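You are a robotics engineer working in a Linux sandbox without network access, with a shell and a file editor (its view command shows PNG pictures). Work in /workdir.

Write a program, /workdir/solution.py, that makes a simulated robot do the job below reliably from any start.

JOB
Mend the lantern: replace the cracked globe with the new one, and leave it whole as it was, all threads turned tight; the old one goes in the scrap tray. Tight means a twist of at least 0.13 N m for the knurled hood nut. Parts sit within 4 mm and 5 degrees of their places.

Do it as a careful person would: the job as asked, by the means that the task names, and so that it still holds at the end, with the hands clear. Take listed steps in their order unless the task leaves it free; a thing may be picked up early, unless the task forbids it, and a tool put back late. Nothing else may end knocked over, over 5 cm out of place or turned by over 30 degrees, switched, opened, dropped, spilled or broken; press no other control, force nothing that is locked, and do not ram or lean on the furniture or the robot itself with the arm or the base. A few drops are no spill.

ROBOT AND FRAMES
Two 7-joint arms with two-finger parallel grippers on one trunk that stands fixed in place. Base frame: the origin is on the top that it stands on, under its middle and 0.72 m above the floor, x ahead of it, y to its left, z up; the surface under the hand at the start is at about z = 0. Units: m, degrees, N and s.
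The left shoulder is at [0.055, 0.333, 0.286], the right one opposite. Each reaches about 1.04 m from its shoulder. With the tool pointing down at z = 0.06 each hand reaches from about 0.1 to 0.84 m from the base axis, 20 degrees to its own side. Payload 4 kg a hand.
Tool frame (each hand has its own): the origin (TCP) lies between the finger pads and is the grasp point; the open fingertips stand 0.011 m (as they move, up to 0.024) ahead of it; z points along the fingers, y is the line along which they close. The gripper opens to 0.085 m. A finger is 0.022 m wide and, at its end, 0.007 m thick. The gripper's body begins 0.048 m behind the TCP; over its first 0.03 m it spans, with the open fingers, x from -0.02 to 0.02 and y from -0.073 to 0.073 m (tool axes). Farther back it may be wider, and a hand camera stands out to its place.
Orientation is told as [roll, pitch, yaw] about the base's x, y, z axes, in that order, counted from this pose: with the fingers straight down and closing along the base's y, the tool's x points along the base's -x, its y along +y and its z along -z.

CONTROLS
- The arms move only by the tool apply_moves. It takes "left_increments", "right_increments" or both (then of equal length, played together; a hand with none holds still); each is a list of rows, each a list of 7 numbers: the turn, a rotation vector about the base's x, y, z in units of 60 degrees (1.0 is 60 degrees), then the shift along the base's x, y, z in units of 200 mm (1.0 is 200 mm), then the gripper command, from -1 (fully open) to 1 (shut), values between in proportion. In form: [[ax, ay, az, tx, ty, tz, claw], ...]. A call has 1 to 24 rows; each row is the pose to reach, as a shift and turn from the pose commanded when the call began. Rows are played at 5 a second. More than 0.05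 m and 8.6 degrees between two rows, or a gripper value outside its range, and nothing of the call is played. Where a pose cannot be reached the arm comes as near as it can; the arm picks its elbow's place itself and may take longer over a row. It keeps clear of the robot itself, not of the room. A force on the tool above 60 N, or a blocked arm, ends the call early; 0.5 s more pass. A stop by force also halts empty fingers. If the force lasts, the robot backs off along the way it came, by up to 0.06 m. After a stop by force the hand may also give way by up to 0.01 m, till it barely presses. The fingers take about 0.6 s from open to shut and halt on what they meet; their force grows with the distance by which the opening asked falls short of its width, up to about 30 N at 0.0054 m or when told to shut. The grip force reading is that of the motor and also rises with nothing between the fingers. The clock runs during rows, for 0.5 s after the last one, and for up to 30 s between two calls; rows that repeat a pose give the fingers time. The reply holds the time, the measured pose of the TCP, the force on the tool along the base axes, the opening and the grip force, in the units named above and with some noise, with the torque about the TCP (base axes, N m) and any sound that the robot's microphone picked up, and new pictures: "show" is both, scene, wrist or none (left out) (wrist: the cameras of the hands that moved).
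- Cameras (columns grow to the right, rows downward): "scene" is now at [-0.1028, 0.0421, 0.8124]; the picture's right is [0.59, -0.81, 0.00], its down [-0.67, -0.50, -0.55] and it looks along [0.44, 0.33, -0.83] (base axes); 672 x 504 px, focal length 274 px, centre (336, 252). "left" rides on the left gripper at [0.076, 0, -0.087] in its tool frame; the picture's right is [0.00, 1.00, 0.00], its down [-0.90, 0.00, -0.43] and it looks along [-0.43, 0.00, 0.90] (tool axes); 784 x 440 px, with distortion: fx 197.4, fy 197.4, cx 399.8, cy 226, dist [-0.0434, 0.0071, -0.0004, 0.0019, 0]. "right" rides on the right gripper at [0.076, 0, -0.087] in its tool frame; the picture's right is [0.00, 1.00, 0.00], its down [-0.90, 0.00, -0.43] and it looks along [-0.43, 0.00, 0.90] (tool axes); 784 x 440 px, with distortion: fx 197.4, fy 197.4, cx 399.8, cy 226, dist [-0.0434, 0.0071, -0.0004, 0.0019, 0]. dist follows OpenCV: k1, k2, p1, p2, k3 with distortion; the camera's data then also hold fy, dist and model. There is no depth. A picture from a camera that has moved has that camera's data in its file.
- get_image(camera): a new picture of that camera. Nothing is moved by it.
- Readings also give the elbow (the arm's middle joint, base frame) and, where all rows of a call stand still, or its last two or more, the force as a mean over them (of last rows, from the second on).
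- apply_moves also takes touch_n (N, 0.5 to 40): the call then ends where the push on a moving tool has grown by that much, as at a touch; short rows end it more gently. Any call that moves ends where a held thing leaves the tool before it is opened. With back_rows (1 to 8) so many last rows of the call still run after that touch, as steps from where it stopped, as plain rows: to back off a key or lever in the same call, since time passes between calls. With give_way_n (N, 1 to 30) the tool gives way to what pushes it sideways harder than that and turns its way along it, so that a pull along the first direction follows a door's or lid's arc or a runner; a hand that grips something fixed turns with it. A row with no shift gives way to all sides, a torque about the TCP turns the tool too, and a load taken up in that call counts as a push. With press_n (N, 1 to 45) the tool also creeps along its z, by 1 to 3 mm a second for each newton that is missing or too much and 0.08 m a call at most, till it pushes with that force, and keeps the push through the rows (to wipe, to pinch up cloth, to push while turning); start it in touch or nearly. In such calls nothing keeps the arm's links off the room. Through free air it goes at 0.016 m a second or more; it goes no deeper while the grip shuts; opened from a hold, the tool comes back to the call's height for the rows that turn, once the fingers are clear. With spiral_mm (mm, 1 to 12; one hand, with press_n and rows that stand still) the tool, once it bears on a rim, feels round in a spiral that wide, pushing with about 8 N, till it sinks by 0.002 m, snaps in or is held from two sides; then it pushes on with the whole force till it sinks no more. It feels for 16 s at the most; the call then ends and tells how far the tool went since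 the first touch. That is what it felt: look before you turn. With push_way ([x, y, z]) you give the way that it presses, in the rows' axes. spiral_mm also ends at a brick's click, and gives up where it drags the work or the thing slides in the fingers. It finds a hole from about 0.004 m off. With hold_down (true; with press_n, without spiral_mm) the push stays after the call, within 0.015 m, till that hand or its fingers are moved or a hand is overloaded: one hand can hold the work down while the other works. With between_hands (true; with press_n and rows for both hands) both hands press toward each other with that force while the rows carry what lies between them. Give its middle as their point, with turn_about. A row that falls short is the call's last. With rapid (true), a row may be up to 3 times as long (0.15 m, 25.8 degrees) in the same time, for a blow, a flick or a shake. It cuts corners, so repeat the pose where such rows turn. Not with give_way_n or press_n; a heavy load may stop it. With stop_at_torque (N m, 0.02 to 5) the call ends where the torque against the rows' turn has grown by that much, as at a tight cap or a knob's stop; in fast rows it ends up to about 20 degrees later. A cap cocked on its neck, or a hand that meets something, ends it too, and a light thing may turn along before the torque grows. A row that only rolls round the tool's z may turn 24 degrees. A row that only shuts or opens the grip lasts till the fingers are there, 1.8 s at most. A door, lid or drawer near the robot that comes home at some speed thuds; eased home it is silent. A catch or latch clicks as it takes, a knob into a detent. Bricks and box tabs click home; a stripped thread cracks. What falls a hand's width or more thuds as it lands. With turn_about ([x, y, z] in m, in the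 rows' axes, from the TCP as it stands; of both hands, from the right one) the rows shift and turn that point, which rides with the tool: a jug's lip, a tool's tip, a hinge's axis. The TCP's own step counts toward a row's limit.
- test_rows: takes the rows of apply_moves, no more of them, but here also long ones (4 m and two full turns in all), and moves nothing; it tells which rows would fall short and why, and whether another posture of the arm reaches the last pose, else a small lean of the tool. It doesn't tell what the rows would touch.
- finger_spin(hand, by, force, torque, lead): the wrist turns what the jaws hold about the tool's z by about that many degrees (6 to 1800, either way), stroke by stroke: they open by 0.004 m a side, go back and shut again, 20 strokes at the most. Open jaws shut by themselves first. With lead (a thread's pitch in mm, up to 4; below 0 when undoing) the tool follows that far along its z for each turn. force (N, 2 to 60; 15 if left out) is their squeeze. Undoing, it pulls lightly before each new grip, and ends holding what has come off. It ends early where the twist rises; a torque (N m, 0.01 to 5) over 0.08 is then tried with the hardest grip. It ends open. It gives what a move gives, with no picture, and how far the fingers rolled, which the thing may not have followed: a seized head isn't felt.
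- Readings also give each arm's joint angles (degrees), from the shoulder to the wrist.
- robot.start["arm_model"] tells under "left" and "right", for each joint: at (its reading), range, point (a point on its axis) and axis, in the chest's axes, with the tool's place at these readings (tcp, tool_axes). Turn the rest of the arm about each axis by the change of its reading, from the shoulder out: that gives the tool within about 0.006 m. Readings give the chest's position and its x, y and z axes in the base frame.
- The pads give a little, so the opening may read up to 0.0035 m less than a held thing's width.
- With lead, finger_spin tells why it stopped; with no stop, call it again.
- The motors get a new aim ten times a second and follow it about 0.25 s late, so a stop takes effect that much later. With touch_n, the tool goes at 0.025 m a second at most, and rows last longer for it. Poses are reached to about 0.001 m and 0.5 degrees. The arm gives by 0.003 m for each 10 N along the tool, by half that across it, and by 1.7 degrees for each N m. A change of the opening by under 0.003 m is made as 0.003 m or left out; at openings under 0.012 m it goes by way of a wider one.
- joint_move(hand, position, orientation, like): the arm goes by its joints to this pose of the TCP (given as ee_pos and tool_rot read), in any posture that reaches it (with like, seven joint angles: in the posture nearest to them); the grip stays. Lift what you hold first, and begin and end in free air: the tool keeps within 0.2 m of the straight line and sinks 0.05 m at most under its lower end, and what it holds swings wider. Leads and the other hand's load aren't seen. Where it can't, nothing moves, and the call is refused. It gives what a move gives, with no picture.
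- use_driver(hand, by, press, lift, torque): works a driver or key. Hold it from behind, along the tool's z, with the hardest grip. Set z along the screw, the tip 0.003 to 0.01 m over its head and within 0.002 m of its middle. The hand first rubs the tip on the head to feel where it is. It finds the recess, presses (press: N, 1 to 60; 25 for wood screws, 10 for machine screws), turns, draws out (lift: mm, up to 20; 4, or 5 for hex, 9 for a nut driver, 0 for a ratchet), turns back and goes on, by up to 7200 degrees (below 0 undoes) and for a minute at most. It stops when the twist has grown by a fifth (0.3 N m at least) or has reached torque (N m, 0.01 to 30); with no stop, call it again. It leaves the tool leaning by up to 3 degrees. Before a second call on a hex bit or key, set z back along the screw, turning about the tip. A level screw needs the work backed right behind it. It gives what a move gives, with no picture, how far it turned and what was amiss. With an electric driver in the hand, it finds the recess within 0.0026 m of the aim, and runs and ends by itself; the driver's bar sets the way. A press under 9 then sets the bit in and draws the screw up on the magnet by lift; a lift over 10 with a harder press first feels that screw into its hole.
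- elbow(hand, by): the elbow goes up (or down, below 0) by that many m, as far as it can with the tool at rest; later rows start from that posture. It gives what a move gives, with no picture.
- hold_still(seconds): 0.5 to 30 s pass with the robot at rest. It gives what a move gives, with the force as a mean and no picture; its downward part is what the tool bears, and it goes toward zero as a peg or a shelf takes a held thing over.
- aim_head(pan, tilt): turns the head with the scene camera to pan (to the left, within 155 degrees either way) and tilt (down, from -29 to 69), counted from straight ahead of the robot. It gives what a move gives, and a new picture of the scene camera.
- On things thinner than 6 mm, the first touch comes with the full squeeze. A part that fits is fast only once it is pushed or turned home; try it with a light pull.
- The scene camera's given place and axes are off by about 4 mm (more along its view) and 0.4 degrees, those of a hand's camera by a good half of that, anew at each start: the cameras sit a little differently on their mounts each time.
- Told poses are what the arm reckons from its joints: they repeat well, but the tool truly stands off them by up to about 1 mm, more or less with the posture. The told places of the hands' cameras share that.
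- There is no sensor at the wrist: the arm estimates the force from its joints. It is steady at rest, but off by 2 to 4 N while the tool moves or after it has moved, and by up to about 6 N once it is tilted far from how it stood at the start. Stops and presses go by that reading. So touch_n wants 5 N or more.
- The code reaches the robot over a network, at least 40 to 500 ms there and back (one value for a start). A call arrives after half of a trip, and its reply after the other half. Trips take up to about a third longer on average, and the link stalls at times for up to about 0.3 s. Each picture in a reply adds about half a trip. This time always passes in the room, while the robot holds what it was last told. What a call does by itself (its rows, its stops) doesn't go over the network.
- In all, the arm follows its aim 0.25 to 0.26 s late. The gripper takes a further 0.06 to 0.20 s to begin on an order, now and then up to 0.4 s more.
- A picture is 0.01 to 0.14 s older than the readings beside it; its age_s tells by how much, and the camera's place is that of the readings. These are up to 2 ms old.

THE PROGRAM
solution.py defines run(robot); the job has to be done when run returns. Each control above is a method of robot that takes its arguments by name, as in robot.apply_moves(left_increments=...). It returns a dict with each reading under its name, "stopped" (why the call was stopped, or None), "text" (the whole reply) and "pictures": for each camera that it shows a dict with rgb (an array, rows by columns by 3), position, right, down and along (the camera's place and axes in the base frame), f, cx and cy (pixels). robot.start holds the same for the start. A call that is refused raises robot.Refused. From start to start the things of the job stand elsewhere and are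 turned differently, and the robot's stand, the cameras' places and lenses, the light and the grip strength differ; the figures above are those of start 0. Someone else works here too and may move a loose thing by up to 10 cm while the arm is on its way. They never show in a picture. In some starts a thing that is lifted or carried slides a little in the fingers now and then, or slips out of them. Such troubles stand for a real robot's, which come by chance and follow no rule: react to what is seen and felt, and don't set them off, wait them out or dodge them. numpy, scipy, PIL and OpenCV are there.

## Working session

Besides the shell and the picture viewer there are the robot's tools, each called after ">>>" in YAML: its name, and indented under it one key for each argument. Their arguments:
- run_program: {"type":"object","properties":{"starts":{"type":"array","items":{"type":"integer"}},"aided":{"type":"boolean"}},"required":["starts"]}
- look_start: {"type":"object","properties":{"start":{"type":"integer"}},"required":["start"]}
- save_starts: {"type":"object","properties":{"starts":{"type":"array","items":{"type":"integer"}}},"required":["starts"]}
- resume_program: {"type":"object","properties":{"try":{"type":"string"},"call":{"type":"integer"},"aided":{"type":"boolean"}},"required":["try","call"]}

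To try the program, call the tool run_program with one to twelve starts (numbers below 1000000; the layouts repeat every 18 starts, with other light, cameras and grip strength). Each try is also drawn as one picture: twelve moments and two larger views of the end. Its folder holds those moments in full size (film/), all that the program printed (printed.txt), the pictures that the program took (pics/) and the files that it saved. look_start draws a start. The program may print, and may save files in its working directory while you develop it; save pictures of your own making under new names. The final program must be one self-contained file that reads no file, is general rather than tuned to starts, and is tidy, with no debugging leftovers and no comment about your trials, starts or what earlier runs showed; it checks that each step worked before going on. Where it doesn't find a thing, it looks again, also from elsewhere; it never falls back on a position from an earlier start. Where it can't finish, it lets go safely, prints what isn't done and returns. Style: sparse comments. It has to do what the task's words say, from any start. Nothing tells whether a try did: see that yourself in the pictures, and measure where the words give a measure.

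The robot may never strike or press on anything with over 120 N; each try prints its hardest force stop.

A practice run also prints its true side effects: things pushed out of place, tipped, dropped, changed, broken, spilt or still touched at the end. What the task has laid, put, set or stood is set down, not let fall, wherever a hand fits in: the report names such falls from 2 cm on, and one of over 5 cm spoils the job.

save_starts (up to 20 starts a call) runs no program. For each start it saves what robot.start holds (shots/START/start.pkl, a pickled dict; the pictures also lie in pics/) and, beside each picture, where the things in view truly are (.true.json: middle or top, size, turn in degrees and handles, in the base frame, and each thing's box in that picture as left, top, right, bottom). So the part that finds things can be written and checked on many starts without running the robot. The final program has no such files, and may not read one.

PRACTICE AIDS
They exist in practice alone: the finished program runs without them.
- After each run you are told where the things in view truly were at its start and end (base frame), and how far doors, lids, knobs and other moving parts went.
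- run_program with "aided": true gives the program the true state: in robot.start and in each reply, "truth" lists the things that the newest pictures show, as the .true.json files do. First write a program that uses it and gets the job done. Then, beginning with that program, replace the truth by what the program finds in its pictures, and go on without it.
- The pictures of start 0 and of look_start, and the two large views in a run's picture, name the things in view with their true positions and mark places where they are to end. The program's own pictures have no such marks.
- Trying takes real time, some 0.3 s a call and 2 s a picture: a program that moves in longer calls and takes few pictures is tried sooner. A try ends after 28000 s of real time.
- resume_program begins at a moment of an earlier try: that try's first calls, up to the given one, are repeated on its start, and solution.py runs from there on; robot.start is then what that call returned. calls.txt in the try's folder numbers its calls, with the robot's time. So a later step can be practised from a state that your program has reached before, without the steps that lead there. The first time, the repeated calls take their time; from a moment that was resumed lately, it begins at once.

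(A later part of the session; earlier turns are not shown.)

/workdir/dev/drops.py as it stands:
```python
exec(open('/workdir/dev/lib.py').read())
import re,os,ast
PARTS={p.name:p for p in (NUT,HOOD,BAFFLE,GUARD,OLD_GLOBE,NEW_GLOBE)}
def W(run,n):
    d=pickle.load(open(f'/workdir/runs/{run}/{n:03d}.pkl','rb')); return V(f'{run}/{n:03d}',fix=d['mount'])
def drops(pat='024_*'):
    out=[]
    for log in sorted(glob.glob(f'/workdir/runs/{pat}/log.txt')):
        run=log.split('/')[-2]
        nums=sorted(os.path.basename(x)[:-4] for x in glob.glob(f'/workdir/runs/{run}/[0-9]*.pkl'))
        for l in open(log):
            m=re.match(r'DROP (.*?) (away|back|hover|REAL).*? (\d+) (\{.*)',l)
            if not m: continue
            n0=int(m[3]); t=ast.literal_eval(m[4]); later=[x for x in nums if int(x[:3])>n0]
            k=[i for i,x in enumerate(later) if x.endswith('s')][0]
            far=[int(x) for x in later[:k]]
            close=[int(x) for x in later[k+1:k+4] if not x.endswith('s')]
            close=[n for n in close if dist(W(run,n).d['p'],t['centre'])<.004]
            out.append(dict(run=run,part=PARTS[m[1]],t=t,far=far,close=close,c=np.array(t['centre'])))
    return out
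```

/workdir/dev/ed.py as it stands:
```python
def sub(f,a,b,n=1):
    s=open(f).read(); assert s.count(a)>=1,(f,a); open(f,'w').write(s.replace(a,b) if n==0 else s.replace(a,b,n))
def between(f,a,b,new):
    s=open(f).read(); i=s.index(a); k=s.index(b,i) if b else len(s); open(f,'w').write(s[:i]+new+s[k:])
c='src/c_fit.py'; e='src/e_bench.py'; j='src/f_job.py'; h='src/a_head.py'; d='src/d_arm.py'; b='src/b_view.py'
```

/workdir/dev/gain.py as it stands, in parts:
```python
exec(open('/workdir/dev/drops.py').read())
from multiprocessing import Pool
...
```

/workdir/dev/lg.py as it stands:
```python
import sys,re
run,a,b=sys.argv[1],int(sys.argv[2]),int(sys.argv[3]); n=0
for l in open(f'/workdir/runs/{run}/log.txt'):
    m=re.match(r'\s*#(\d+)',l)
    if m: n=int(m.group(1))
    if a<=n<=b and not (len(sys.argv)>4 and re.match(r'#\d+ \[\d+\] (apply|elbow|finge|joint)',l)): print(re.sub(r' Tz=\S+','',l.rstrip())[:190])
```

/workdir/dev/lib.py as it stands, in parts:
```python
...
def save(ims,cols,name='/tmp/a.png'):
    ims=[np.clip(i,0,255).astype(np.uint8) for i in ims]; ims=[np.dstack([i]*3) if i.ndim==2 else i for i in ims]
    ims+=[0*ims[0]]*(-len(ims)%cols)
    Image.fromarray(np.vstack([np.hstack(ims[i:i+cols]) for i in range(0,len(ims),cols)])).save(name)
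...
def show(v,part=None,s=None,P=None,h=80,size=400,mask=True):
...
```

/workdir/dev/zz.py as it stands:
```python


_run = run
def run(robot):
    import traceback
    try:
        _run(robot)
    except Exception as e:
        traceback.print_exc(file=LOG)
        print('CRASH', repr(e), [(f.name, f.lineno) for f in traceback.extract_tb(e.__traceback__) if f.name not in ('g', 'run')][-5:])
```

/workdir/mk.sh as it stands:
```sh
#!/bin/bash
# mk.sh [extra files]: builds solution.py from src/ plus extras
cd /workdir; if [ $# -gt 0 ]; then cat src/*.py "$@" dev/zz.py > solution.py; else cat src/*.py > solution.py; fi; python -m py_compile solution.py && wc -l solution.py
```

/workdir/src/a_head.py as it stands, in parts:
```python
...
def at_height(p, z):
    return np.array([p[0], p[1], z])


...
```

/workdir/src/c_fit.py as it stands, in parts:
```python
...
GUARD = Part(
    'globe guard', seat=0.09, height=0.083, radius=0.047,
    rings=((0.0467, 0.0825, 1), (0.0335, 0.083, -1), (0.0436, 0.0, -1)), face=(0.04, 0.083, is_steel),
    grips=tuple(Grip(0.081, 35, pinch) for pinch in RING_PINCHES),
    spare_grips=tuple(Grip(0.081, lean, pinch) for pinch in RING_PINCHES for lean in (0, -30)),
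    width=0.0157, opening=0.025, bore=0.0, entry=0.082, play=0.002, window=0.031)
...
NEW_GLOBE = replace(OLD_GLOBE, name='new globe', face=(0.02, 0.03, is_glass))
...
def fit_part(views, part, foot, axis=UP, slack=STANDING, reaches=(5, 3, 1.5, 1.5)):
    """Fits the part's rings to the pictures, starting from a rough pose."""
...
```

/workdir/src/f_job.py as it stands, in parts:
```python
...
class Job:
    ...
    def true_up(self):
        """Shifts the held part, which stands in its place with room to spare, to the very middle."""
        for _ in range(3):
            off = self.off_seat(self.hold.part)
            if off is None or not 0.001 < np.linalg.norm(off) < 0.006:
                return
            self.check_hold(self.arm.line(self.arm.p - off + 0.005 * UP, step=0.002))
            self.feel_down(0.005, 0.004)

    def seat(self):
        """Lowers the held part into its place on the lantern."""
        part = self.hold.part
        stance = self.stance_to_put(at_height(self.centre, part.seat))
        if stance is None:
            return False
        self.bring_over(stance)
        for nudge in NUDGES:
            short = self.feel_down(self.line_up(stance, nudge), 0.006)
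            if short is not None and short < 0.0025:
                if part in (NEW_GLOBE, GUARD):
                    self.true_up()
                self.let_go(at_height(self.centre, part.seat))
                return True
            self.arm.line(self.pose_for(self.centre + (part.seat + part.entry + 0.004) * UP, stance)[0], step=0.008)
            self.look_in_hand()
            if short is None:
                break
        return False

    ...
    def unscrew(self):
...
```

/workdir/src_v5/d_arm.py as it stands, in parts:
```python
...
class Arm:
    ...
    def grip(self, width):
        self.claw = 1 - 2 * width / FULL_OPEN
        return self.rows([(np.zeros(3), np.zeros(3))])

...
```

>>> run_program:
  starts: [208,204,207,220,221,222,223,224,225,226,227,228]
  aided: true

```text
start 208: the program ran to its end; ended at 773 s after 382 calls; force stops 0; side effects: none; picture: runs/031_start208/film.png
truly, at the start (base frame, m): globe middle [0.463, 0.301, 0.039], turned 56.0 degrees; globe guard middle [0.311, 0.142, 0.132], turned 45.0 degrees; lantern hood middle [0.311, 0.142, 0.195], turned 45.0 degrees; knurled hood nut middle [0.311, 0.142, 0.221], turned 45.0 degrees; cracked globe middle [0.311, 0.142, 0.129], turned 45.0 degrees; scrap top [0.113, -0.085, 0.004], turned 45.0 degrees; lantern leaflet middle [0.353, 0.543, 0.133], turned 54.0 degrees; storm lantern middle [0.309, 0.14, 0.11], turned 45.0 degrees
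truly, at the end (base frame, m): globe middle [0.312, 0.142, 0.129], turned 1.0 degrees; globe guard middle [0.31, 0.142, 0.132], turned 44.0 degrees; lantern hood middle [0.311, 0.141, 0.195], turned 36.0 degrees; knurled hood nut middle [0.311, 0.141, 0.221], turned 51.0 degrees; cracked globe middle [0.113, -0.081, 0.043], turned -21.0 degrees; scrap top [0.113, -0.085, 0.004], turned 45.0 degrees; storm lantern middle [0.309, 0.14, 0.11], turned 45.0 degrees
#253 [475] close_in(heat baffle,St(171,0.0,0),0.0300) -> False
#255 [478] close_in(heat baffle,St(171,0.0,0),0.0300) -> False
#381 [771] tighten() -> True
The lantern is mended.

start 204: the program ran to its end; ended at 808 s after 383 calls; force stops 0; side effects: none; picture: runs/031_start204/film.png
truly, at the start (base frame, m): globe middle [0.482, 0.319, 0.039], turned -43.0 degrees; globe guard middle [0.382, 0.212, 0.132], turned 45.0 degrees; lantern hood middle [0.382, 0.212, 0.195], turned 45.0 degrees; knurled hood nut middle [0.382, 0.212, 0.221], turned 45.0 degrees; cracked globe middle [0.382, 0.212, 0.129], turned 45.0 degrees; scrap top [0.184, -0.014, 0.004], turned 45.0 degrees; storm lantern middle [0.38, 0.21, 0.11], turned 45.0 degrees; lantern leaflet middle [0.295, 0.517, 0.133], turned 27.0 degrees
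truly, at the end (base frame, m): globe middle [0.381, 0.213, 0.129], turned -32.0 degrees; globe guard middle [0.381, 0.213, 0.132], turned 44.0 degrees; lantern hood middle [0.382, 0.213, 0.195], turned 45.0 degrees; knurled hood nut middle [0.382, 0.213, 0.221], turned -111.0 degrees; cracked globe middle [0.185, -0.014, 0.043], turned -36.0 degrees; scrap top [0.184, -0.014, 0.004], turned 45.0 degrees; storm lantern middle [0.38, 0.211, 0.11], turned 44.0 degrees; lantern leaflet middle [0.295, 0.517, 0.133], turned 27.0 degrees
#382 [806] tighten() -> True
The lantern is mended.

start 207: the program ran to its end; ended at 789 s after 390 calls; force stops 0; side effects: none; picture: runs/031_start207/film.png
truly, at the start (base frame, m): globe middle [0.201, 0.166, 0.039], turned -116.0 degrees; globe guard middle [0.212, -0.042, 0.132], turned 135.0 degrees; lantern hood middle [0.212, -0.042, 0.195], turned 135.0 degrees; knurled hood nut middle [0.212, -0.042, 0.221], turned 135.0 degrees; cracked globe middle [0.212, -0.042, 0.129], turned 135.0 degrees; scrap top [0.438, -0.241, 0.004], turned 135.0 degrees; storm lantern middle [0.214, -0.044, 0.11], turned 135.0 degrees
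truly, at the end (base frame, m): globe middle [0.213, -0.043, 0.129], turned -139.0 degrees; globe guard middle [0.213, -0.044, 0.132], turned 131.0 degrees; lantern hood middle [0.212, -0.044, 0.195], turned 135.0 degrees; knurled hood nut middle [0.212, -0.043, 0.221], turned -29.0 degrees; cracked globe middle [0.437, -0.242, 0.043], turned 116.0 degrees; scrap top [0.438, -0.241, 0.004], turned 135.0 degrees; storm lantern middle [0.214, -0.045, 0.11], turned 134.0 degrees
#227 [448] close_in(globe guard,St(253,35,1),0.0400) -> False
#229 [450] close_in(globe guard,St(253,35,1),0.0400) -> False
#389 [787] tighten() -> True
The lantern is mended.

start 220: the program ran to its end; ended at 807 s after 371 calls; force stops 0; side effects: none; picture: runs/031_start220/film.png
truly, at the start (base frame, m): globe middle [0.581, 0.36, 0.039], turned 144.0 degrees; globe guard middle [0.382, 0.212, 0.132], turned 45.0 degrees; lantern hood middle [0.382, 0.212, 0.195], turned 45.0 degrees; knurled hood nut middle [0.382, 0.212, 0.221], turned 45.0 degrees; cracked globe middle [0.382, 0.212, 0.129], turned 45.0 degrees; scrap top [0.184, -0.014, 0.004], turned 45.0 degrees; lantern leaflet middle [0.407, 0.552, 0.133], turned 39.0 degrees; storm lantern middle [0.38, 0.21, 0.11], turned 45.0 degrees; scrap tray middle [0.184, -0.014, 0.015], turned 45.0 degrees
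truly, at the end (base frame, m): globe middle [0.381, 0.211, 0.129], turned 120.0 degrees; globe guard middle [0.381, 0.212, 0.132], turned 45.0 degrees; lantern hood middle [0.382, 0.213, 0.195], turned 46.0 degrees; knurled hood nut middle [0.382, 0.212, 0.221], turned 30.0 degrees; cracked globe middle [0.184, -0.013, 0.043], turned -35.0 degrees; scrap top [0.184, -0.014, 0.004], turned 45.0 degrees; storm lantern middle [0.38, 0.21, 0.11], turned 45.0 degrees; lantern leaflet middle [0.407, 0.552, 0.133], turned 39.0 degrees
#370 [805] tighten() -> True
The lantern is mended.

start 221: the program ran to its end; ended at 861 s after 413 calls; force stops 0; side effects: none; picture: runs/031_start221/film.png
truly, at the start (base frame, m): globe middle [0.181, 0.296, 0.039], turned -3.0 degrees; globe guard middle [0.12, 0.12, 0.132], turned 90.0 degrees; lantern hood middle [0.12, 0.12, 0.195], turned 90.0 degrees; knurled hood nut middle [0.12, 0.12, 0.221], turned 90.0 degrees; cracked globe middle [0.12, 0.12, 0.129], turned 90.0 degrees; scrap top [0.14, -0.18, 0.004], turned 90.0 degrees
truly, at the end (base frame, m): globe middle [0.12, 0.121, 0.129], turned -72.0 degrees; globe guard middle [0.12, 0.122, 0.132], turned 93.0 degrees; lantern hood middle [0.12, 0.121, 0.195], turned 93.0 degrees; knurled hood nut middle [0.12, 0.121, 0.221], turned -48.0 degrees; cracked globe middle [0.139, -0.179, 0.043], turned 115.0 degrees; scrap top [0.14, -0.18, 0.004], turned 90.0 degrees; storm lantern middle [0.12, 0.118, 0.11], turned 90.0 degrees; lantern leaflet middle [-0.123, 0.365, 0.133], turned 83.0 degrees
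#113 [250] stopped in row 12 (left hand): the held thing left the tool
TROUBLE the hood slipped out of the hand
#130 [277] hunt(hood,[68.0,598.3,51.4]) -> None at [111.1,593.5,0.0]
#136 [304] close_in(hood,St(259,0.0,0),0.0300) -> False
#138 [305] close_in(hood,St(259,0.0,0),0.0300) -> False
#412 [859] tighten() -> True
The lantern is mended.

start 222: the program ran to its end; ended at 942 s after 373 calls; force stops 0; side effects: none; picture: runs/031_start222/film.png
truly, at the start (base frame, m): globe middle [0.482, 0.319, 0.039], turned -43.0 degrees; globe guard middle [0.382, 0.212, 0.132], turned 45.0 degrees; lantern hood middle [0.382, 0.212, 0.195], turned 45.0 degrees; knurled hood nut middle [0.382, 0.212, 0.221], turned 45.0 degrees; cracked globe middle [0.382, 0.212, 0.129], turned 45.0 degrees; scrap top [0.184, -0.014, 0.004], turned 45.0 degrees; lantern leaflet middle [0.295, 0.517, 0.133], turned 27.0 degrees; storm lantern middle [0.38, 0.21, 0.11], turned 45.0 degrees
truly, at the end (base frame, m): globe middle [0.381, 0.212, 0.129], turned -22.0 degrees; globe guard middle [0.38, 0.211, 0.132], turned 46.0 degrees; lantern hood middle [0.382, 0.21, 0.195], turned 45.0 degrees; knurled hood nut middle [0.382, 0.211, 0.221], turned -89.0 degrees; cracked globe middle [0.185, -0.013, 0.043], turned -35.0 degrees; scrap top [0.184, -0.014, 0.004], turned 45.0 degrees; storm lantern middle [0.38, 0.21, 0.11], turned 45.0 degrees; lantern leaflet middle [0.295, 0.517, 0.133], turned 27.0 degrees
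#372 [940] tighten() -> True
The lantern is mended.

start 223: the program ran to its end; ended at 798 s after 385 calls; force stops 0; side effects: none; picture: runs/031_start223/film.png
truly, at the start (base frame, m): globe middle [0.105, 0.122, 0.039], turned 74.0 degrees; globe guard middle [0.255, 0.354, 0.132], turned -135.0 degrees; lantern hood middle [0.255, 0.354, 0.195], turned -135.0 degrees; knurled hood nut middle [0.255, 0.354, 0.221], turned -135.0 degrees; cracked globe middle [0.255, 0.354, 0.129], turned -135.0 degrees; scrap top [0.453, 0.58, 0.004], turned -135.0 degrees; lantern leaflet middle [0.407, 0.115, 0.133], turned -138.0 degrees; storm lantern middle [0.256, 0.355, 0.11], turned -135.0 degrees
truly, at the end (base frame, m): globe middle [0.255, 0.353, 0.129], turned 157.0 degrees; globe guard middle [0.254, 0.352, 0.132], turned -135.0 degrees; lantern hood middle [0.254, 0.353, 0.195], turned -135.0 degrees; knurled hood nut middle [0.255, 0.353, 0.221], turned 95.0 degrees; cracked globe middle [0.452, 0.577, 0.043], turned -130.0 degrees; scrap top [0.453, 0.58, 0.004], turned -135.0 degrees; storm lantern middle [0.256, 0.355, 0.11], turned -135.0 degrees; lantern leaflet middle [0.407, 0.115, 0.133], turned -138.0 degrees
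#384 [796] tighten() -> True
The lantern is mended.

start 224: the program ran to its end; ended at 770 s after 392 calls; force stops 0; side effects: none; picture: runs/031_start224/film.png
truly, at the start (base frame, m): globe middle [0.194, 0.154, 0.039], turned 111.0 degrees; globe guard middle [0.212, -0.042, 0.132], turned 135.0 degrees; lantern hood middle [0.212, -0.042, 0.195], turned 135.0 degrees; knurled hood nut middle [0.212, -0.042, 0.221], turned 135.0 degrees; cracked globe middle [0.212, -0.042, 0.129], turned 135.0 degrees; scrap top [0.438, -0.24, 0.004], turned 135.0 degrees; storm lantern middle [0.214, -0.044, 0.11], turned 135.0 degrees
truly, at the end (base frame, m): globe middle [0.212, -0.044, 0.129], turned 88.0 degrees; globe guard middle [0.212, -0.044, 0.132], turned 135.0 degrees; lantern hood middle [0.212, -0.043, 0.195], turned 136.0 degrees; knurled hood nut middle [0.212, -0.043, 0.221], turned -7.0 degrees; cracked globe middle [0.438, -0.24, 0.043], turned 117.0 degrees; scrap top [0.438, -0.24, 0.004], turned 135.0 degrees; storm lantern middle [0.214, -0.045, 0.11], turned 135.0 degrees
#391 [768] tighten() -> True
The lantern is mended.

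start 225: the program ran to its end; ended at 782 s after 380 calls; force stops 0; side effects: none; picture: runs/031_start225/film.png
truly, at the start (base frame, m): globe middle [0.201, 0.166, 0.039], turned -116.0 degrees; globe guard middle [0.212, -0.042, 0.132], turned 135.0 degrees; lantern hood middle [0.212, -0.042, 0.195], turned 135.0 degrees; knurled hood nut middle [0.212, -0.042, 0.221], turned 135.0 degrees; cracked globe middle [0.212, -0.042, 0.129], turned 135.0 degrees; scrap top [0.438, -0.241, 0.004], turned 135.0 degrees; storm lantern middle [0.214, -0.044, 0.11], turned 135.0 degrees; scrap tray middle [0.438, -0.241, 0.015], turned 135.0 degrees
truly, at the end (base frame, m): globe middle [0.213, -0.042, 0.129], turned -138.0 degrees; globe guard middle [0.211, -0.041, 0.132], turned 134.0 degrees; lantern hood middle [0.211, -0.041, 0.195], turned 136.0 degrees; knurled hood nut middle [0.211, -0.042, 0.221], turned -4.0 degrees; cracked globe middle [0.438, -0.24, 0.043], turned 116.0 degrees; scrap top [0.438, -0.241, 0.004], turned 135.0 degrees; storm lantern middle [0.213, -0.044, 0.11], turned 134.0 degrees
#379 [780] tighten() -> True
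The lantern is mended.

start 226: the program ran to its end; ended at 751 s after 374 calls; force stops 0; side effects: none; picture: runs/031_start226/film.png
truly, at the start (base frame, m): globe middle [0.463, 0.301, 0.039], turned 56.0 degrees; globe guard middle [0.311, 0.142, 0.132], turned 45.0 degrees; lantern hood middle [0.311, 0.142, 0.195], turned 45.0 degrees; knurled hood nut middle [0.311, 0.142, 0.221], turned 45.0 degrees; cracked globe middle [0.311, 0.142, 0.129], turned 45.0 degrees; scrap top [0.113, -0.085, 0.004], turned 45.0 degrees; lantern leaflet middle [0.353, 0.543, 0.133], turned 54.0 degrees; storm lantern middle [0.309, 0.14, 0.11], turned 45.0 degrees
truly, at the end (base frame, m): globe middle [0.311, 0.141, 0.129], turned 3.0 degrees; globe guard middle [0.31, 0.142, 0.132], turned 44.0 degrees; lantern hood middle [0.31, 0.142, 0.195], turned 43.0 degrees; knurled hood nut middle [0.311, 0.142, 0.221], turned 39.0 degrees; cracked globe middle [0.113, -0.084, 0.043], turned -21.0 degrees; scrap top [0.113, -0.085, 0.004], turned 45.0 degrees; storm lantern middle [0.309, 0.14, 0.11], turned 45.0 degrees
#373 [748] tighten() -> True
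The lantern is mended.

start 227: the program ran to its end; ended at 784 s after 383 calls; force stops 0; side effects: none; picture: runs/031_start227/film.png
truly, at the start (base frame, m): globe middle [0.125, 0.147, 0.039], turned 74.0 degrees; globe guard middle [0.255, 0.283, 0.132], turned -135.0 degrees; lantern hood middle [0.255, 0.283, 0.195], turned -135.0 degrees; knurled hood nut middle [0.255, 0.283, 0.221], turned -135.0 degrees; cracked globe middle [0.255, 0.283, 0.129], turned -135.0 degrees; scrap top [0.453, 0.509, 0.004], turned -135.0 degrees; lantern leaflet middle [0.341, -0.003, 0.133], turned -120.0 degrees; scrap tray middle [0.453, 0.509, 0.015], turned -135.0 degrees; storm lantern middle [0.256, 0.285, 0.11], turned -135.0 degrees
truly, at the end (base frame, m): globe middle [0.255, 0.282, 0.129], turned 131.0 degrees; globe guard middle [0.256, 0.281, 0.132], turned -139.0 degrees; lantern hood middle [0.256, 0.282, 0.195], turned -135.0 degrees; knurled hood nut middle [0.255, 0.282, 0.221], turned 87.0 degrees; cracked globe middle [0.452, 0.51, 0.043], turned -110.0 degrees; scrap top [0.453, 0.509, 0.004], turned -135.0 degrees; storm lantern middle [0.257, 0.284, 0.11], turned -136.0 degrees; lantern leaflet middle [0.341, -0.003, 0.133], turned -120.0 degrees
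#382 [782] tighten() -> True
The lantern is mended.

start 228: the program ran to its end; ended at 914 s after 382 calls; force stops 0; side effects: none; picture: runs/031_start228/film.png
truly, at the start (base frame, m): globe middle [0.514, 0.32, 0.039], turned -109.0 degrees; globe guard middle [0.311, 0.141, 0.132], turned 45.0 degrees; lantern hood middle [0.311, 0.141, 0.195], turned 45.0 degrees; knurled hood nut middle [0.311, 0.141, 0.221], turned 45.0 degrees; cracked globe middle [0.311, 0.141, 0.129], turned 45.0 degrees; scrap top [0.113, -0.085, 0.004], turned 45.0 degrees; lantern leaflet middle [0.284, 0.541, 0.133], turned 36.0 degrees; storm lantern middle [0.309, 0.14, 0.11], turned 45.0 degrees
truly, at the end (base frame, m): globe middle [0.311, 0.141, 0.129], turned -165.0 degrees; globe guard middle [0.311, 0.141, 0.132], turned 42.0 degrees; lantern hood middle [0.312, 0.141, 0.195], turned 44.0 degrees; knurled hood nut middle [0.311, 0.141, 0.221], turned -47.0 degrees; cracked globe middle [0.114, -0.084, 0.043], turned -21.0 degrees; scrap top [0.113, -0.085, 0.004], turned 45.0 degrees; storm lantern middle [0.309, 0.139, 0.11], turned 45.0 degrees
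#253 [564] close_in(heat baffle,St(134,0.0,0),0.0300) -> False
#255 [567] close_in(heat baffle,St(134,0.0,0),0.0300) -> False
#381 [912] tighten() -> True
The lantern is mended.
```

```bash
cd /workdir; cp -r src src_v6; cat > dev/health.py <<'E'
import glob,re,sys,numpy as np
for f in sorted(sum((glob.glob(f'/workdir/runs/{p}*/log.txt') for p in sys.argv[1:]),[])):
    L=open(f).read().split('\n'); o=[]; held=''
    offs=[]
    for l in L:
        n=(re.match(r'\s*#(\d+)',l) or [0,''])[1]
        m=re.search(r'\] pick\(([^,)]*)',l)
        if m: held=m[1][:7]
        if 'unscrew()' in l: held='nut'
        m=re.search(r'line_up\(St\(.*?\),\((.*?)\)\)',l)
        if m and m[1]!='0,0': o.append(f'{n}:nudge {held}({m[1]})')
        m=re.search(r'look_in_hand.* t([\d.]+) s([\d.]+)>',l)
        if m and (float(m[2])<.45 or float(m[1])>3): o.append(f'{n}:lih {held} t{m[1]} s{m[2]}')
        if re.search(r'(sight|off_seat)\(.*-> None',l): o.append(f'{n}:none '+re.search(r'\((.{6})',l)[1])
        m=re.search(r'off_seat\((new globe|globe guard)\) -> (\[.*\])',l)
        if m: offs.append(m[1][0]+f'{np.linalg.norm(eval(m[2])):.1f}')
        m=re.search(r' F=(\[.*?\])',l)
        if m and np.linalg.norm(eval(m[1]))>11: o.append(f'{n}:F{np.linalg.norm(eval(m[1])):.0f}')
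        if re.search(r'(seat|set_down|start_thread|sits_well)\(.*-> False',l): o.append(f'{n}:'+l.split('] ')[1][:14])
    sp=[re.search(r'rolled:? ?(-?[\d.]+)',l) for l in L if ' finge ' in l]
    print(f.split('/')[-2][9:],' '.join(offs),'| spins',[round(float(s[1])) for s in sp if s][-4:],'|',', '.join(o)[:330])
E
python dev/health.py 031; grep " finge " runs/031_start220/log.txt | tail -2 | cut -c1-420
```

```text
204 n0.4 n0.1 g1.4 g0.7 g0.9 | spins [150, 150, 42, 2] | 
207 n0.8 n0.9 g1.2 g0.6 g0.3 | spins [150, 150, 38, 2] | 79:F11, 227:none globe 
208 n1.6 n0.4 n0.3 g1.8 g0.3 g0.3 | spins [150, 150, 99, 2] | 253:none heat b
220 n0.7 n0.9 g1.9 g0.6 g0.9 | spins [150, 150, 31, 2] | 
221 n0.1 n0.5 g1.8 g0.9 g0.9 | spins [150, 150, 22, 22] | 62:F11, 136:none hood,[
222 n0.3 n0.4 g2.4 g0.6 g0.7 | spins [150, 70, 32, 1] | 
223 n5.4 n1.9 g0.5 g0.5 | spins [150, 150, 12, 2] | 211:none new gl
224 n1.3 n0.4 n0.3 g0.4 g0.8 | spins [150, 150, 69, 0] | 
225 n0.6 n0.6 g0.7 g0.7 | spins [150, 150, 22, 22] | 
226 n0.5 n0.5 g1.9 g1.0 g0.9 g1.0 | spins [150, 150, 115, 18] | 61:F12, 73:F12, 85:F11
227 n1.1 n0.2 n0.7 g0.9 g0.4 | spins [150, 150, 20, 2] | 41:F11, 77:F11
228 n0.3 n0.3 g0.7 g0.6 | spins [150, 150, 48, 17] | 253:none heat b
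#368 [792] finge l p=[382.2,211.9,239.2] r=[0.1,-0.1,-137.9] F=[-1.3,0.6,0.2] Tz=-0.07 w=36.5 q=[18,9,-2,110,0,61,-62] fingers rolled: 31.0 strokes: 2 stopped: the twist at the wrist rose to the torque asked for
#370 [805] finge l p=[382.4,212.5,239.2] r=[0.1,-0.2,-127.0] F=[-0.4,0.8,0.1] Tz=-0.06 w=34.6 q=[19,9,0,110,0,61,-72] fingers rolled: 2.0 strokes: 2 stopped: the twist at the wrist rose to the torque asked for
```

```bash
cd /workdir && python dev/lg.py 031_start223 203 216 | cut -c1-150; cat > /tmp/h.py <<'E'
exec(open('/workdir/dev/drops.py').read())
ims=[]; run='031_start223'; L=open(f'/workdir/runs/{run}/log.txt').read()
C=np.array(eval(re.search(r'measure_rod\(\) -> None C (.*)',L)[1]))/1000
for n in map(int,re.findall(r'#(\d+) \[\d+\] off_seat\(new globe',L)):
    v=W(run,n); p=replace(NEW_GLOBE,rings=NEW_GLOBE.rings[:2])
    for reaches in ((5,3,1.5,1.5),(3,1.5,1.5)):
        s=fit_part([v],p,at_height(C,.09),reaches=reaches); print(n,reaches,((s.foot-C)*1000).round(1),round(s.support,2))
        ims.append(show(v,p,s,h=90,size=400,mask=False))
save(ims[0::2]+ims[1::2],3)
E
python /tmp/h.py
```

```text
   #203 T globe [0.256, 0.353, 0.276] yaw 159.0 tilt 0
#203 [417] apply l p=[256.2,353.1,301.7] r=[0.1,-34.8,-163.3] F=[0.0,0.7,-0.6] w=80.3 q=[-2,12,12,104,-4,98,-2]
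   #204 T globe [0.256, 0.353, 0.177] yaw 159.0 tilt 0
#204 [422] apply l p=[255.9,352.3,202.8] r=[0.2,-34.7,-163.3] F=[1.5,1.1,0.7] w=80.3 q=[-3,21,11,114,-5,80,0]
   #205 T globe [0.256, 0.354, 0.151] yaw 158.0 tilt 0
#205 [423] apply l p=[256.4,353.9,177.6] r=[0.1,-35.2,-163.8] F=[1.1,0.9,0.2] w=80.3 q=[-4,24,11,116,-6,76,2]
   #206 T globe [0.255, 0.353, 0.146] yaw 159.0 tilt 1
#206 [425] apply l p=[255.8,352.8,171.7] r=[-0.5,-35.2,-163.0] F=[1.3,1.3,-0.1] w=80.3 q=[-3,25,11,116,-6,75,1]
#206 [425] line_up(St(197,-35,0),(0,0)) -> 0.0159
   #207 T globe [0.256, 0.354, 0.129] yaw 159.0 tilt 0
#207 [428] apply l p=[256.1,353.4,155.5] r=[-0.4,-35.1,-163.1] F=[0.5,1.2,2.3] w=80.3 q=[-4,27,11,117,-6,72,2] stopped in row 11 (left hand): TOUCH
#207 [428] feel_down(0.0159,0.0060) -> -0.0003
#208 [428] off_seat(new globe) -> [5.4,0.1,0.0]
   #209 T globe [0.251, 0.353, 0.135] yaw 159.0 tilt 1
#209 [430] apply l p=[251.5,352.8,160.6] r=[-0.2,-34.7,-163.1] F=[3.6,1.2,0.8] w=80.3 q=[-4,25,11,118,-6,72,1]
   #210 T globe [0.252, 0.353, 0.131] yaw 159.0 tilt 3
#210 [431] apply l p=[251.4,352.5,156.8] r=[0.2,-34.8,-163.4] F=[1.6,1.0,1.7] w=80.0 q=[-4,26,11,118,-6,71,2] stopped in row 5 (left hand): TOUCH
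#210 [431] feel_down(0.0050,0.0040) -> 0.0012
#211 [431] off_seat(new globe) -> None
   #212 T globe [0.256, 0.353, 0.129] yaw 157.0 tilt 0
#212 [433] apply l p=[250.2,353.2,156.9] r=[-0.5,-34.8,-163.1] F=[0.9,1.1,1.2] w=85.1 q=[-4,26,11,119,-6,71,1]
#213 [434] apply l p=[250.6,353.1,197.4] r=[-0.4,-34.7,-163.1] F=[1.2,0.8,-0.2] w=85.1 q=[-3,21,11,116,-5,79,0]
#213 [434] seat() -> True
#214 [434] off_seat(new globe) -> [1.8,-0.5,0.0]
#214 [434] sits_well(new globe) -> True
#214 [434] put_on(new globe) -> True
#215 [436] apply l p=[250.6,352.6,239.6] r=[-0.4,-34.7,-163.2] F=[-0.8,0.0,0.1] w=85.1 q=[-3,16,11,112,-4,86,-1]
#216 [437] apply l p=[250.5,352.8,239.7] r=[-0.5,-35.1,-162.8] F=[0.6,-0.2,0.0] w=60.5 q=[-3,17,11,112,-4,87,-1]
208 (5, 3, 1.5, 1.5) [ 5.1  0.1 90. ] 0.45
208 (3, 1.5, 1.5) [ 5.4  0.  90.1] 0.47
211 (5, 3, 1.5, 1.5) [ 5.4 -0.  90.6] 0.26
211 (3, 1.5, 1.5) [ 5.9  0.2 90.6] 0.24
214 (5, 3, 1.5, 1.5) [ 1.7 -0.5 89. ] 0.55
214 (3, 1.5, 1.5) [ 1.7 -0.5 89. ] 0.57
```

View /tmp/a.png

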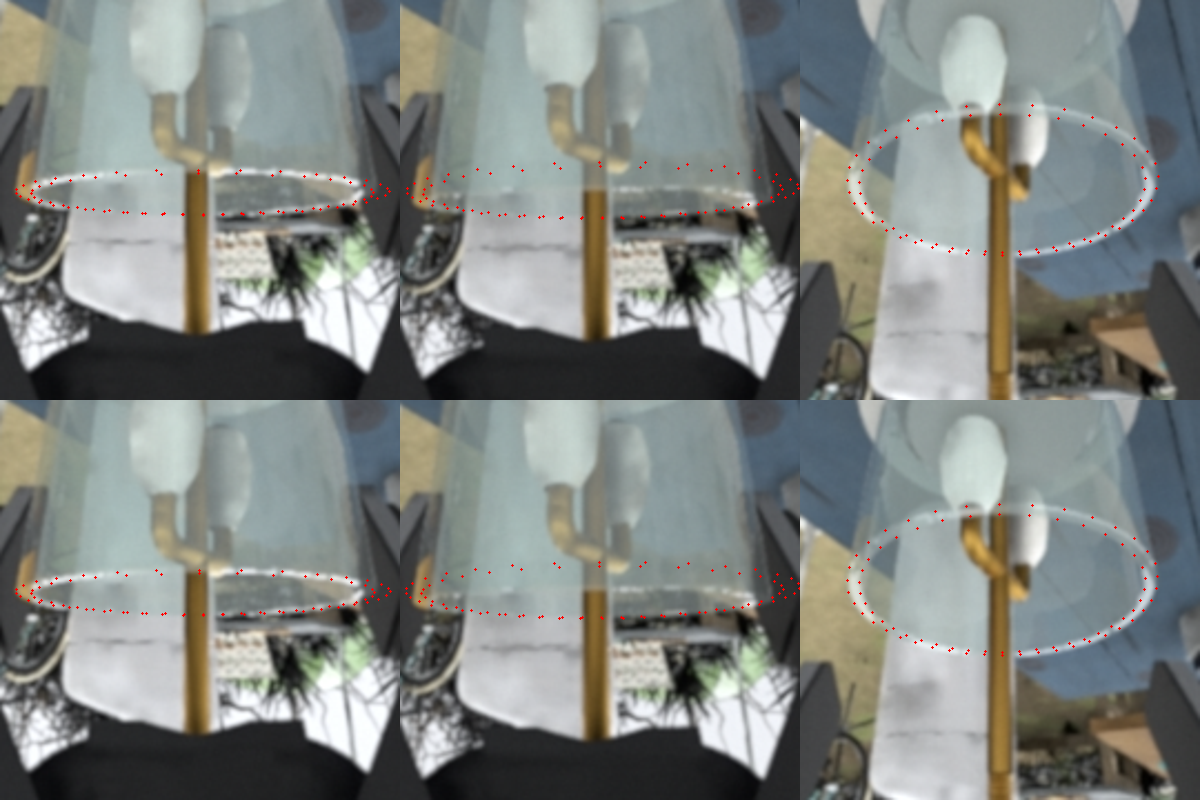

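```bash
cd /workdir && python - <<'E'
exec(open('/workdir/dev/ed.py').read())
sub(j,'''                if part in (NEW_GLOBE, GUARD):
''','''                if part in (NEW_GLOBE, GUARD) and stance.grip.lean > 0:
''')
sub(j,'''        """Shifts the held part, which stands in its place with room to spare, to the very middle."""
''','''        """Shifts the held part, which stands loosely in its place, to the very middle. Needs a view from above."""
''')
sub(j,"np.linalg.norm(off) < 0.006:","np.linalg.norm(off) < 0.005:")
E
./mk.sh dev/dbg.py
```

```text
1626 solution.py
```

>>> run_program:
  starts: [229,230,231,232,233,234,235,236,237,239,241,243]
  aided: true

```text
start 229: the program ran to its end; ended at 754 s after 382 calls; force stops 0; side effects: none; picture: runs/032_start229/film.png
truly, at the start (base frame, m): globe middle [0.478, 0.337, 0.039], turned 114.0 degrees; globe guard middle [0.382, 0.212, 0.132], turned 45.0 degrees; lantern hood middle [0.382, 0.212, 0.195], turned 45.0 degrees; knurled hood nut middle [0.382, 0.212, 0.221], turned 45.0 degrees; cracked globe middle [0.382, 0.212, 0.129], turned 45.0 degrees; scrap top [0.184, -0.014, 0.004], turned 45.0 degrees; storm lantern middle [0.38, 0.21, 0.11], turned 45.0 degrees; lantern leaflet middle [0.28, 0.576, 0.133], turned 46.0 degrees
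truly, at the end (base frame, m): globe middle [0.382, 0.212, 0.129], turned 113.0 degrees; globe guard middle [0.381, 0.213, 0.132], turned 45.0 degrees; lantern hood middle [0.382, 0.212, 0.195], turned 45.0 degrees; knurled hood nut middle [0.382, 0.212, 0.221], turned -116.0 degrees; cracked globe middle [0.186, -0.014, 0.043], turned -35.0 degrees; scrap top [0.184, -0.014, 0.004], turned 45.0 degrees; storm lantern middle [0.38, 0.21, 0.11], turned 45.0 degrees
#381 [752] tighten() -> True
The lantern is mended.

start 230: the program ran to its end; ended at 951 s after 439 calls; force stops 0; side effects: none; picture: runs/032_start230/film.png
truly, at the start (base frame, m): globe middle [0.123, 0.169, 0.039], turned -58.0 degrees; globe guard middle [0.255, 0.283, 0.132], turned -135.0 degrees; lantern hood middle [0.255, 0.283, 0.195], turned -135.0 degrees; knurled hood nut middle [0.255, 0.283, 0.221], turned -135.0 degrees; cracked globe middle [0.255, 0.283, 0.129], turned -135.0 degrees; scrap top [0.453, 0.509, 0.004], turned -135.0 degrees; lantern leaflet middle [0.364, -0.035, 0.133], turned -126.0 degrees; scrap tray middle [0.453, 0.509, 0.015], turned -135.0 degrees; storm lantern middle [0.256, 0.285, 0.11], turned -135.0 degrees
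truly, at the end (base frame, m): globe middle [0.256, 0.282, 0.129], turned -3.0 degrees; globe guard middle [0.255, 0.282, 0.132], turned -139.0 degrees; lantern hood middle [0.256, 0.282, 0.195], turned -135.0 degrees; knurled hood nut middle [0.255, 0.283, 0.221], turned 76.0 degrees; cracked globe middle [0.451, 0.51, 0.043], turned -109.0 degrees; scrap top [0.453, 0.509, 0.004], turned -135.0 degrees; storm lantern middle [0.257, 0.284, 0.11], turned -135.0 degrees; lantern leaflet middle [0.364, -0.035, 0.133], turned -126.0 degrees
#154 [342] stopped in row 6 (left hand): the held thing left the tool
TROUBLE the globe guard slipped out of the hand
#171 [369] hunt(globe guard,[256.5,282.1,168.2]) -> None at [256.9,280.4,90.0]
#201 [455] stopped in row 4 (left hand): the held thing left the tool
TROUBLE the cracked globe slipped out of the hand
#218 [483] hunt(cracked globe,[256.3,281.2,148.7]) -> None at [255.0,283.2,90.0]
#438 [949] tighten() -> True
The lantern is mended.

start 231: the program ran to its end; ended at 859 s after 374 calls; force stops 0; side effects: none; picture: runs/032_start231/film.png
truly, at the start (base frame, m): globe middle [0.506, 0.204, 0.039], turned -22.0 degrees; globe guard middle [0.311, 0.141, 0.132], turned 45.0 degrees; lantern hood middle [0.311, 0.141, 0.195], turned 45.0 degrees; knurled hood nut middle [0.311, 0.141, 0.221], turned 45.0 degrees; cracked globe middle [0.311, 0.141, 0.129], turned 45.0 degrees; scrap top [0.113, -0.085, 0.004], turned 45.0 degrees; lantern leaflet middle [0.356, 0.571, 0.133], turned 51.0 degrees; storm lantern middle [0.309, 0.14, 0.11], turned 45.0 degrees
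truly, at the end (base frame, m): globe middle [0.31, 0.14, 0.129], turned -54.0 degrees; globe guard middle [0.31, 0.141, 0.132], turned 43.0 degrees; lantern hood middle [0.31, 0.141, 0.195], turned 43.0 degrees; knurled hood nut middle [0.311, 0.141, 0.221], turned -86.0 degrees; cracked globe middle [0.112, -0.083, 0.043], turned -21.0 degrees; scrap top [0.113, -0.085, 0.004], turned 45.0 degrees; storm lantern middle [0.309, 0.139, 0.11], turned 44.0 degrees
#373 [856] tighten() -> True
The lantern is mended.

start 232: the program ran to its end; ended at 768 s after 386 calls; force stops 0; side effects: none; picture: runs/032_start232/film.png
truly, at the start (base frame, m): globe middle [0.463, 0.192, 0.039], turned -117.0 degrees; globe guard middle [0.311, 0.141, 0.132], turned 45.0 degrees; lantern hood middle [0.311, 0.141, 0.195], turned 45.0 degrees; knurled hood nut middle [0.311, 0.141, 0.221], turned 45.0 degrees; cracked globe middle [0.311, 0.141, 0.129], turned 45.0 degrees; scrap top [0.113, -0.085, 0.004], turned 45.0 degrees; storm lantern middle [0.309, 0.14, 0.11], turned 45.0 degrees
truly, at the end (base frame, m): globe middle [0.311, 0.141, 0.129], turned -108.0 degrees; globe guard middle [0.311, 0.141, 0.132], turned 43.0 degrees; lantern hood middle [0.311, 0.142, 0.195], turned 38.0 degrees; knurled hood nut middle [0.311, 0.141, 0.221], turned -90.0 degrees; cracked globe middle [0.11, -0.083, 0.043], turned -21.0 degrees; scrap top [0.113, -0.085, 0.004], turned 45.0 degrees; storm lantern middle [0.309, 0.14, 0.11], turned 45.0 degrees
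#385 [766] tighten() -> True
The lantern is mended.

start 233: the program ran to its end; ended at 761 s after 386 calls; force stops 0; side effects: none; picture: runs/032_start233/film.png
truly, at the start (base frame, m): globe middle [0.028, 0.15, 0.039], turned -144.0 degrees; globe guard middle [0.255, 0.283, 0.132], turned -135.0 degrees; lantern hood middle [0.255, 0.283, 0.195], turned -135.0 degrees; knurled hood nut middle [0.255, 0.283, 0.221], turned -135.0 degrees; cracked globe middle [0.255, 0.283, 0.129], turned -135.0 degrees; scrap top [0.453, 0.509, 0.004], turned -135.0 degrees; lantern leaflet middle [0.3, 0.005, 0.133], turned -122.0 degrees; storm lantern middle [0.256, 0.285, 0.11], turned -135.0 degrees
truly, at the end (base frame, m): globe middle [0.255, 0.283, 0.129], turned -107.0 degrees; globe guard middle [0.254, 0.282, 0.132], turned -137.0 degrees; lantern hood middle [0.256, 0.283, 0.195], turned -135.0 degrees; knurled hood nut middle [0.255, 0.283, 0.221], turned 73.0 degrees; cracked globe middle [0.451, 0.511, 0.043], turned -107.0 degrees; scrap top [0.453, 0.509, 0.004], turned -135.0 degrees; storm lantern middle [0.257, 0.285, 0.11], turned -135.0 degrees; lantern leaflet middle [0.3, 0.005, 0.133], turned -122.0 degrees
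#254 [478] close_in(heat baffle,St(202,0.0,0),0.0300) -> False
#256 [480] close_in(heat baffle,St(202,0.0,0),0.0300) -> False
#385 [759] tighten() -> True
The lantern is mended.

start 234: the program ran to its end; ended at 875 s after 422 calls; force stops 0; side effects: none; picture: runs/032_start234/film.png
truly, at the start (base frame, m): globe middle [0.153, 0.187, 0.039], turned 76.0 degrees; globe guard middle [0.255, 0.283, 0.132], turned -135.0 degrees; lantern hood middle [0.255, 0.283, 0.195], turned -135.0 degrees; knurled hood nut middle [0.255, 0.283, 0.221], turned -135.0 degrees; cracked globe middle [0.255, 0.283, 0.129], turned -135.0 degrees; scrap top [0.453, 0.509, 0.004], turned -135.0 degrees; lantern leaflet middle [0.37, 0.014, 0.133], turned -133.0 degrees; scrap tray middle [0.453, 0.509, 0.015], turned -135.0 degrees; storm lantern middle [0.256, 0.285, 0.11], turned -135.0 degrees
truly, at the end (base frame, m): globe middle [0.257, 0.282, 0.129], turned 136.0 degrees; globe guard middle [0.256, 0.282, 0.132], turned -142.0 degrees; lantern hood middle [0.256, 0.282, 0.195], turned -139.0 degrees; knurled hood nut middle [0.256, 0.283, 0.221], turned 80.0 degrees; cracked globe middle [0.453, 0.508, 0.043], turned -110.0 degrees; scrap top [0.453, 0.509, 0.004], turned -135.0 degrees; storm lantern middle [0.258, 0.285, 0.11], turned -139.0 degrees; lantern leaflet middle [0.37, 0.014, 0.133], turned -133.0 degrees
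#169 [369] stopped in row 5 (left hand): the held thing left the tool
TROUBLE the cracked globe slipped out of the hand
#186 [396] hunt(cracked globe,[255.8,281.3,159.5]) -> None at [257.7,284.4,90.0]
#421 [872] tighten() -> True
The lantern is mended.

start 235: the program ran to its end; ended at 982 s after 421 calls; force stops 0; side effects: none; picture: runs/032_start235/film.png
truly, at the start (base frame, m): globe middle [0.493, 0.244, 0.039], turned 142.0 degrees; globe guard middle [0.311, 0.142, 0.132], turned 45.0 degrees; lantern hood middle [0.311, 0.142, 0.195], turned 45.0 degrees; knurled hood nut middle [0.311, 0.142, 0.221], turned 45.0 degrees; cracked globe middle [0.311, 0.142, 0.129], turned 45.0 degrees; scrap top [0.113, -0.085, 0.004], turned 45.0 degrees; storm lantern middle [0.309, 0.14, 0.11], turned 45.0 degrees
truly, at the end (base frame, m): globe middle [0.309, 0.14, 0.129], turned 96.0 degrees; globe guard middle [0.31, 0.142, 0.132], turned 42.0 degrees; lantern hood middle [0.311, 0.141, 0.195], turned 41.0 degrees; knurled hood nut middle [0.31, 0.141, 0.221], turned -86.0 degrees; cracked globe middle [0.114, -0.085, 0.043], turned -21.0 degrees; scrap top [0.113, -0.085, 0.004], turned 45.0 degrees; storm lantern middle [0.308, 0.139, 0.11], turned 44.0 degrees
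#262 [584] close_in(heat baffle,St(124,0.0,0),0.0300) -> False
#264 [586] close_in(heat baffle,St(124,0.0,0),0.0300) -> False
#275 [603] stopped in row 4 (left hand): the held thing left the tool
TROUBLE the heat baffle slipped out of the hand
#292 [633] hunt(heat baffle,[366.3,29.8,110.0]) -> None at [369.9,12.5,0.0]
#420 [980] tighten() -> True
The lantern is mended.

start 236: the program ran to its end; ended at 763 s after 371 calls; force stops 0; side effects: none; picture: runs/032_start236/film.png
truly, at the start (base frame, m): globe middle [0.431, 0.263, 0.039], turned -17.0 degrees; globe guard middle [0.311, 0.141, 0.132], turned 45.0 degrees; lantern hood middle [0.311, 0.141, 0.195], turned 45.0 degrees; knurled hood nut middle [0.311, 0.141, 0.221], turned 45.0 degrees; cracked globe middle [0.311, 0.141, 0.129], turned 45.0 degrees; scrap top [0.113, -0.085, 0.004], turned 45.0 degrees; storm lantern middle [0.309, 0.14, 0.11], turned 45.0 degrees
truly, at the end (base frame, m): globe middle [0.311, 0.142, 0.129], turned -13.0 degrees; globe guard middle [0.311, 0.141, 0.132], turned 43.0 degrees; lantern hood middle [0.311, 0.141, 0.195], turned 44.0 degrees; knurled hood nut middle [0.311, 0.142, 0.221], turned 42.0 degrees; cracked globe middle [0.114, -0.084, 0.043], turned -20.0 degrees; scrap top [0.113, -0.085, 0.004], turned 45.0 degrees; storm lantern middle [0.309, 0.14, 0.11], turned 45.0 degrees
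#370 [761] tighten() -> True
The lantern is mended.

start 237: the program ran to its end; ended at 761 s after 364 calls; force stops 0; side effects: none; picture: runs/032_start237/film.png
truly, at the start (base frame, m): globe middle [0.153, 0.168, 0.039], turned 96.0 degrees; globe guard middle [0.255, 0.283, 0.132], turned -135.0 degrees; lantern hood middle [0.255, 0.283, 0.195], turned -135.0 degrees; knurled hood nut middle [0.255, 0.283, 0.221], turned -135.0 degrees; cracked globe middle [0.255, 0.283, 0.129], turned -135.0 degrees; scrap top [0.453, 0.509, 0.004], turned -135.0 degrees; lantern leaflet middle [0.396, -0.018, 0.133], turned -126.0 degrees; storm lantern middle [0.256, 0.285, 0.11], turned -135.0 degrees; scrap tray middle [0.453, 0.509, 0.015], turned -135.0 degrees
truly, at the end (base frame, m): globe middle [0.255, 0.282, 0.129], turned 161.0 degrees; globe guard middle [0.253, 0.283, 0.132], turned -139.0 degrees; lantern hood middle [0.255, 0.282, 0.195], turned -136.0 degrees; knurled hood nut middle [0.254, 0.283, 0.221], turned -151.0 degrees; cracked globe middle [0.452, 0.508, 0.043], turned -107.0 degrees; scrap top [0.453, 0.509, 0.004], turned -135.0 degrees; storm lantern middle [0.256, 0.284, 0.11], turned -138.0 degrees; lantern leaflet middle [0.396, -0.018, 0.133], turned -126.0 degrees
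#363 [759] tighten() -> True
The lantern is mended.

start 239: the program ran to its end; ended at 763 s after 376 calls; force stops 0; side effects: none; picture: runs/032_start239/film.png
truly, at the start (base frame, m): globe middle [0.181, 0.296, 0.039], turned -3.0 degrees; globe guard middle [0.12, 0.12, 0.132], turned 90.0 degrees; lantern hood middle [0.12, 0.12, 0.195], turned 90.0 degrees; knurled hood nut middle [0.12, 0.12, 0.221], turned 90.0 degrees; cracked globe middle [0.12, 0.12, 0.129], turned 90.0 degrees; scrap top [0.14, -0.18, 0.004], turned 90.0 degrees
truly, at the end (base frame, m): globe middle [0.121, 0.12, 0.129], turned -73.0 degrees; globe guard middle [0.12, 0.121, 0.132], turned 92.0 degrees; lantern hood middle [0.12, 0.121, 0.195], turned 89.0 degrees; knurled hood nut middle [0.12, 0.121, 0.221], turned -42.0 degrees; cracked globe middle [0.14, -0.18, 0.043], turned 113.0 degrees; scrap top [0.14, -0.18, 0.004], turned 90.0 degrees; storm lantern middle [0.12, 0.118, 0.11], turned 89.0 degrees; lantern leaflet middle [-0.123, 0.365, 0.133], turned 83.0 degrees
#375 [761] tighten() -> True
The lantern is mended.

start 241: the program ran to its end; ended at 882 s after 386 calls; force stops 0; side effects: none; picture: runs/032_start241/film.png
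truly, at the start (base frame, m): globe middle [0.105, 0.122, 0.039], turned 74.0 degrees; globe guard middle [0.255, 0.354, 0.132], turned -135.0 degrees; lantern hood middle [0.255, 0.354, 0.195], turned -135.0 degrees; knurled hood nut middle [0.255, 0.354, 0.221], turned -135.0 degrees; cracked globe middle [0.255, 0.354, 0.129], turned -135.0 degrees; scrap top [0.453, 0.58, 0.004], turned -135.0 degrees; lantern leaflet middle [0.407, 0.115, 0.133], turned -138.0 degrees; storm lantern middle [0.256, 0.355, 0.11], turned -135.0 degrees
truly, at the end (base frame, m): globe middle [0.256, 0.354, 0.129], turned 158.0 degrees; globe guard middle [0.255, 0.355, 0.132], turned -135.0 degrees; lantern hood middle [0.255, 0.354, 0.195], turned -135.0 degrees; knurled hood nut middle [0.255, 0.354, 0.221], turned 77.0 degrees; cracked globe middle [0.453, 0.579, 0.043], turned -130.0 degrees; scrap top [0.453, 0.58, 0.004], turned -135.0 degrees; storm lantern middle [0.257, 0.355, 0.11], turned -136.0 degrees; lantern leaflet middle [0.407, 0.115, 0.133], turned -138.0 degrees
#385 [880] tighten() -> True
The lantern is mended.

start 243: the program ran to its end; ended at 786 s after 387 calls; force stops 0; side effects: none; picture: runs/032_start243/film.png
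truly, at the start (base frame, m): globe middle [0.201, 0.166, 0.039], turned -116.0 degrees; globe guard middle [0.212, -0.042, 0.132], turned 135.0 degrees; lantern hood middle [0.212, -0.042, 0.195], turned 135.0 degrees; knurled hood nut middle [0.212, -0.042, 0.221], turned 135.0 degrees; cracked globe middle [0.212, -0.042, 0.129], turned 135.0 degrees; scrap top [0.438, -0.241, 0.004], turned 135.0 degrees; storm lantern middle [0.214, -0.044, 0.11], turned 135.0 degrees
truly, at the end (base frame, m): globe middle [0.213, -0.043, 0.129], turned -137.0 degrees; globe guard middle [0.213, -0.044, 0.132], turned 131.0 degrees; lantern hood middle [0.211, -0.043, 0.195], turned 137.0 degrees; knurled hood nut middle [0.212, -0.042, 0.221], turned -3.0 degrees; cracked globe middle [0.437, -0.241, 0.043], turned 116.0 degrees; scrap top [0.438, -0.241, 0.004], turned 135.0 degrees; storm lantern middle [0.214, -0.044, 0.11], turned 135.0 degrees
#386 [784] tighten() -> True
The lantern is mended.
```

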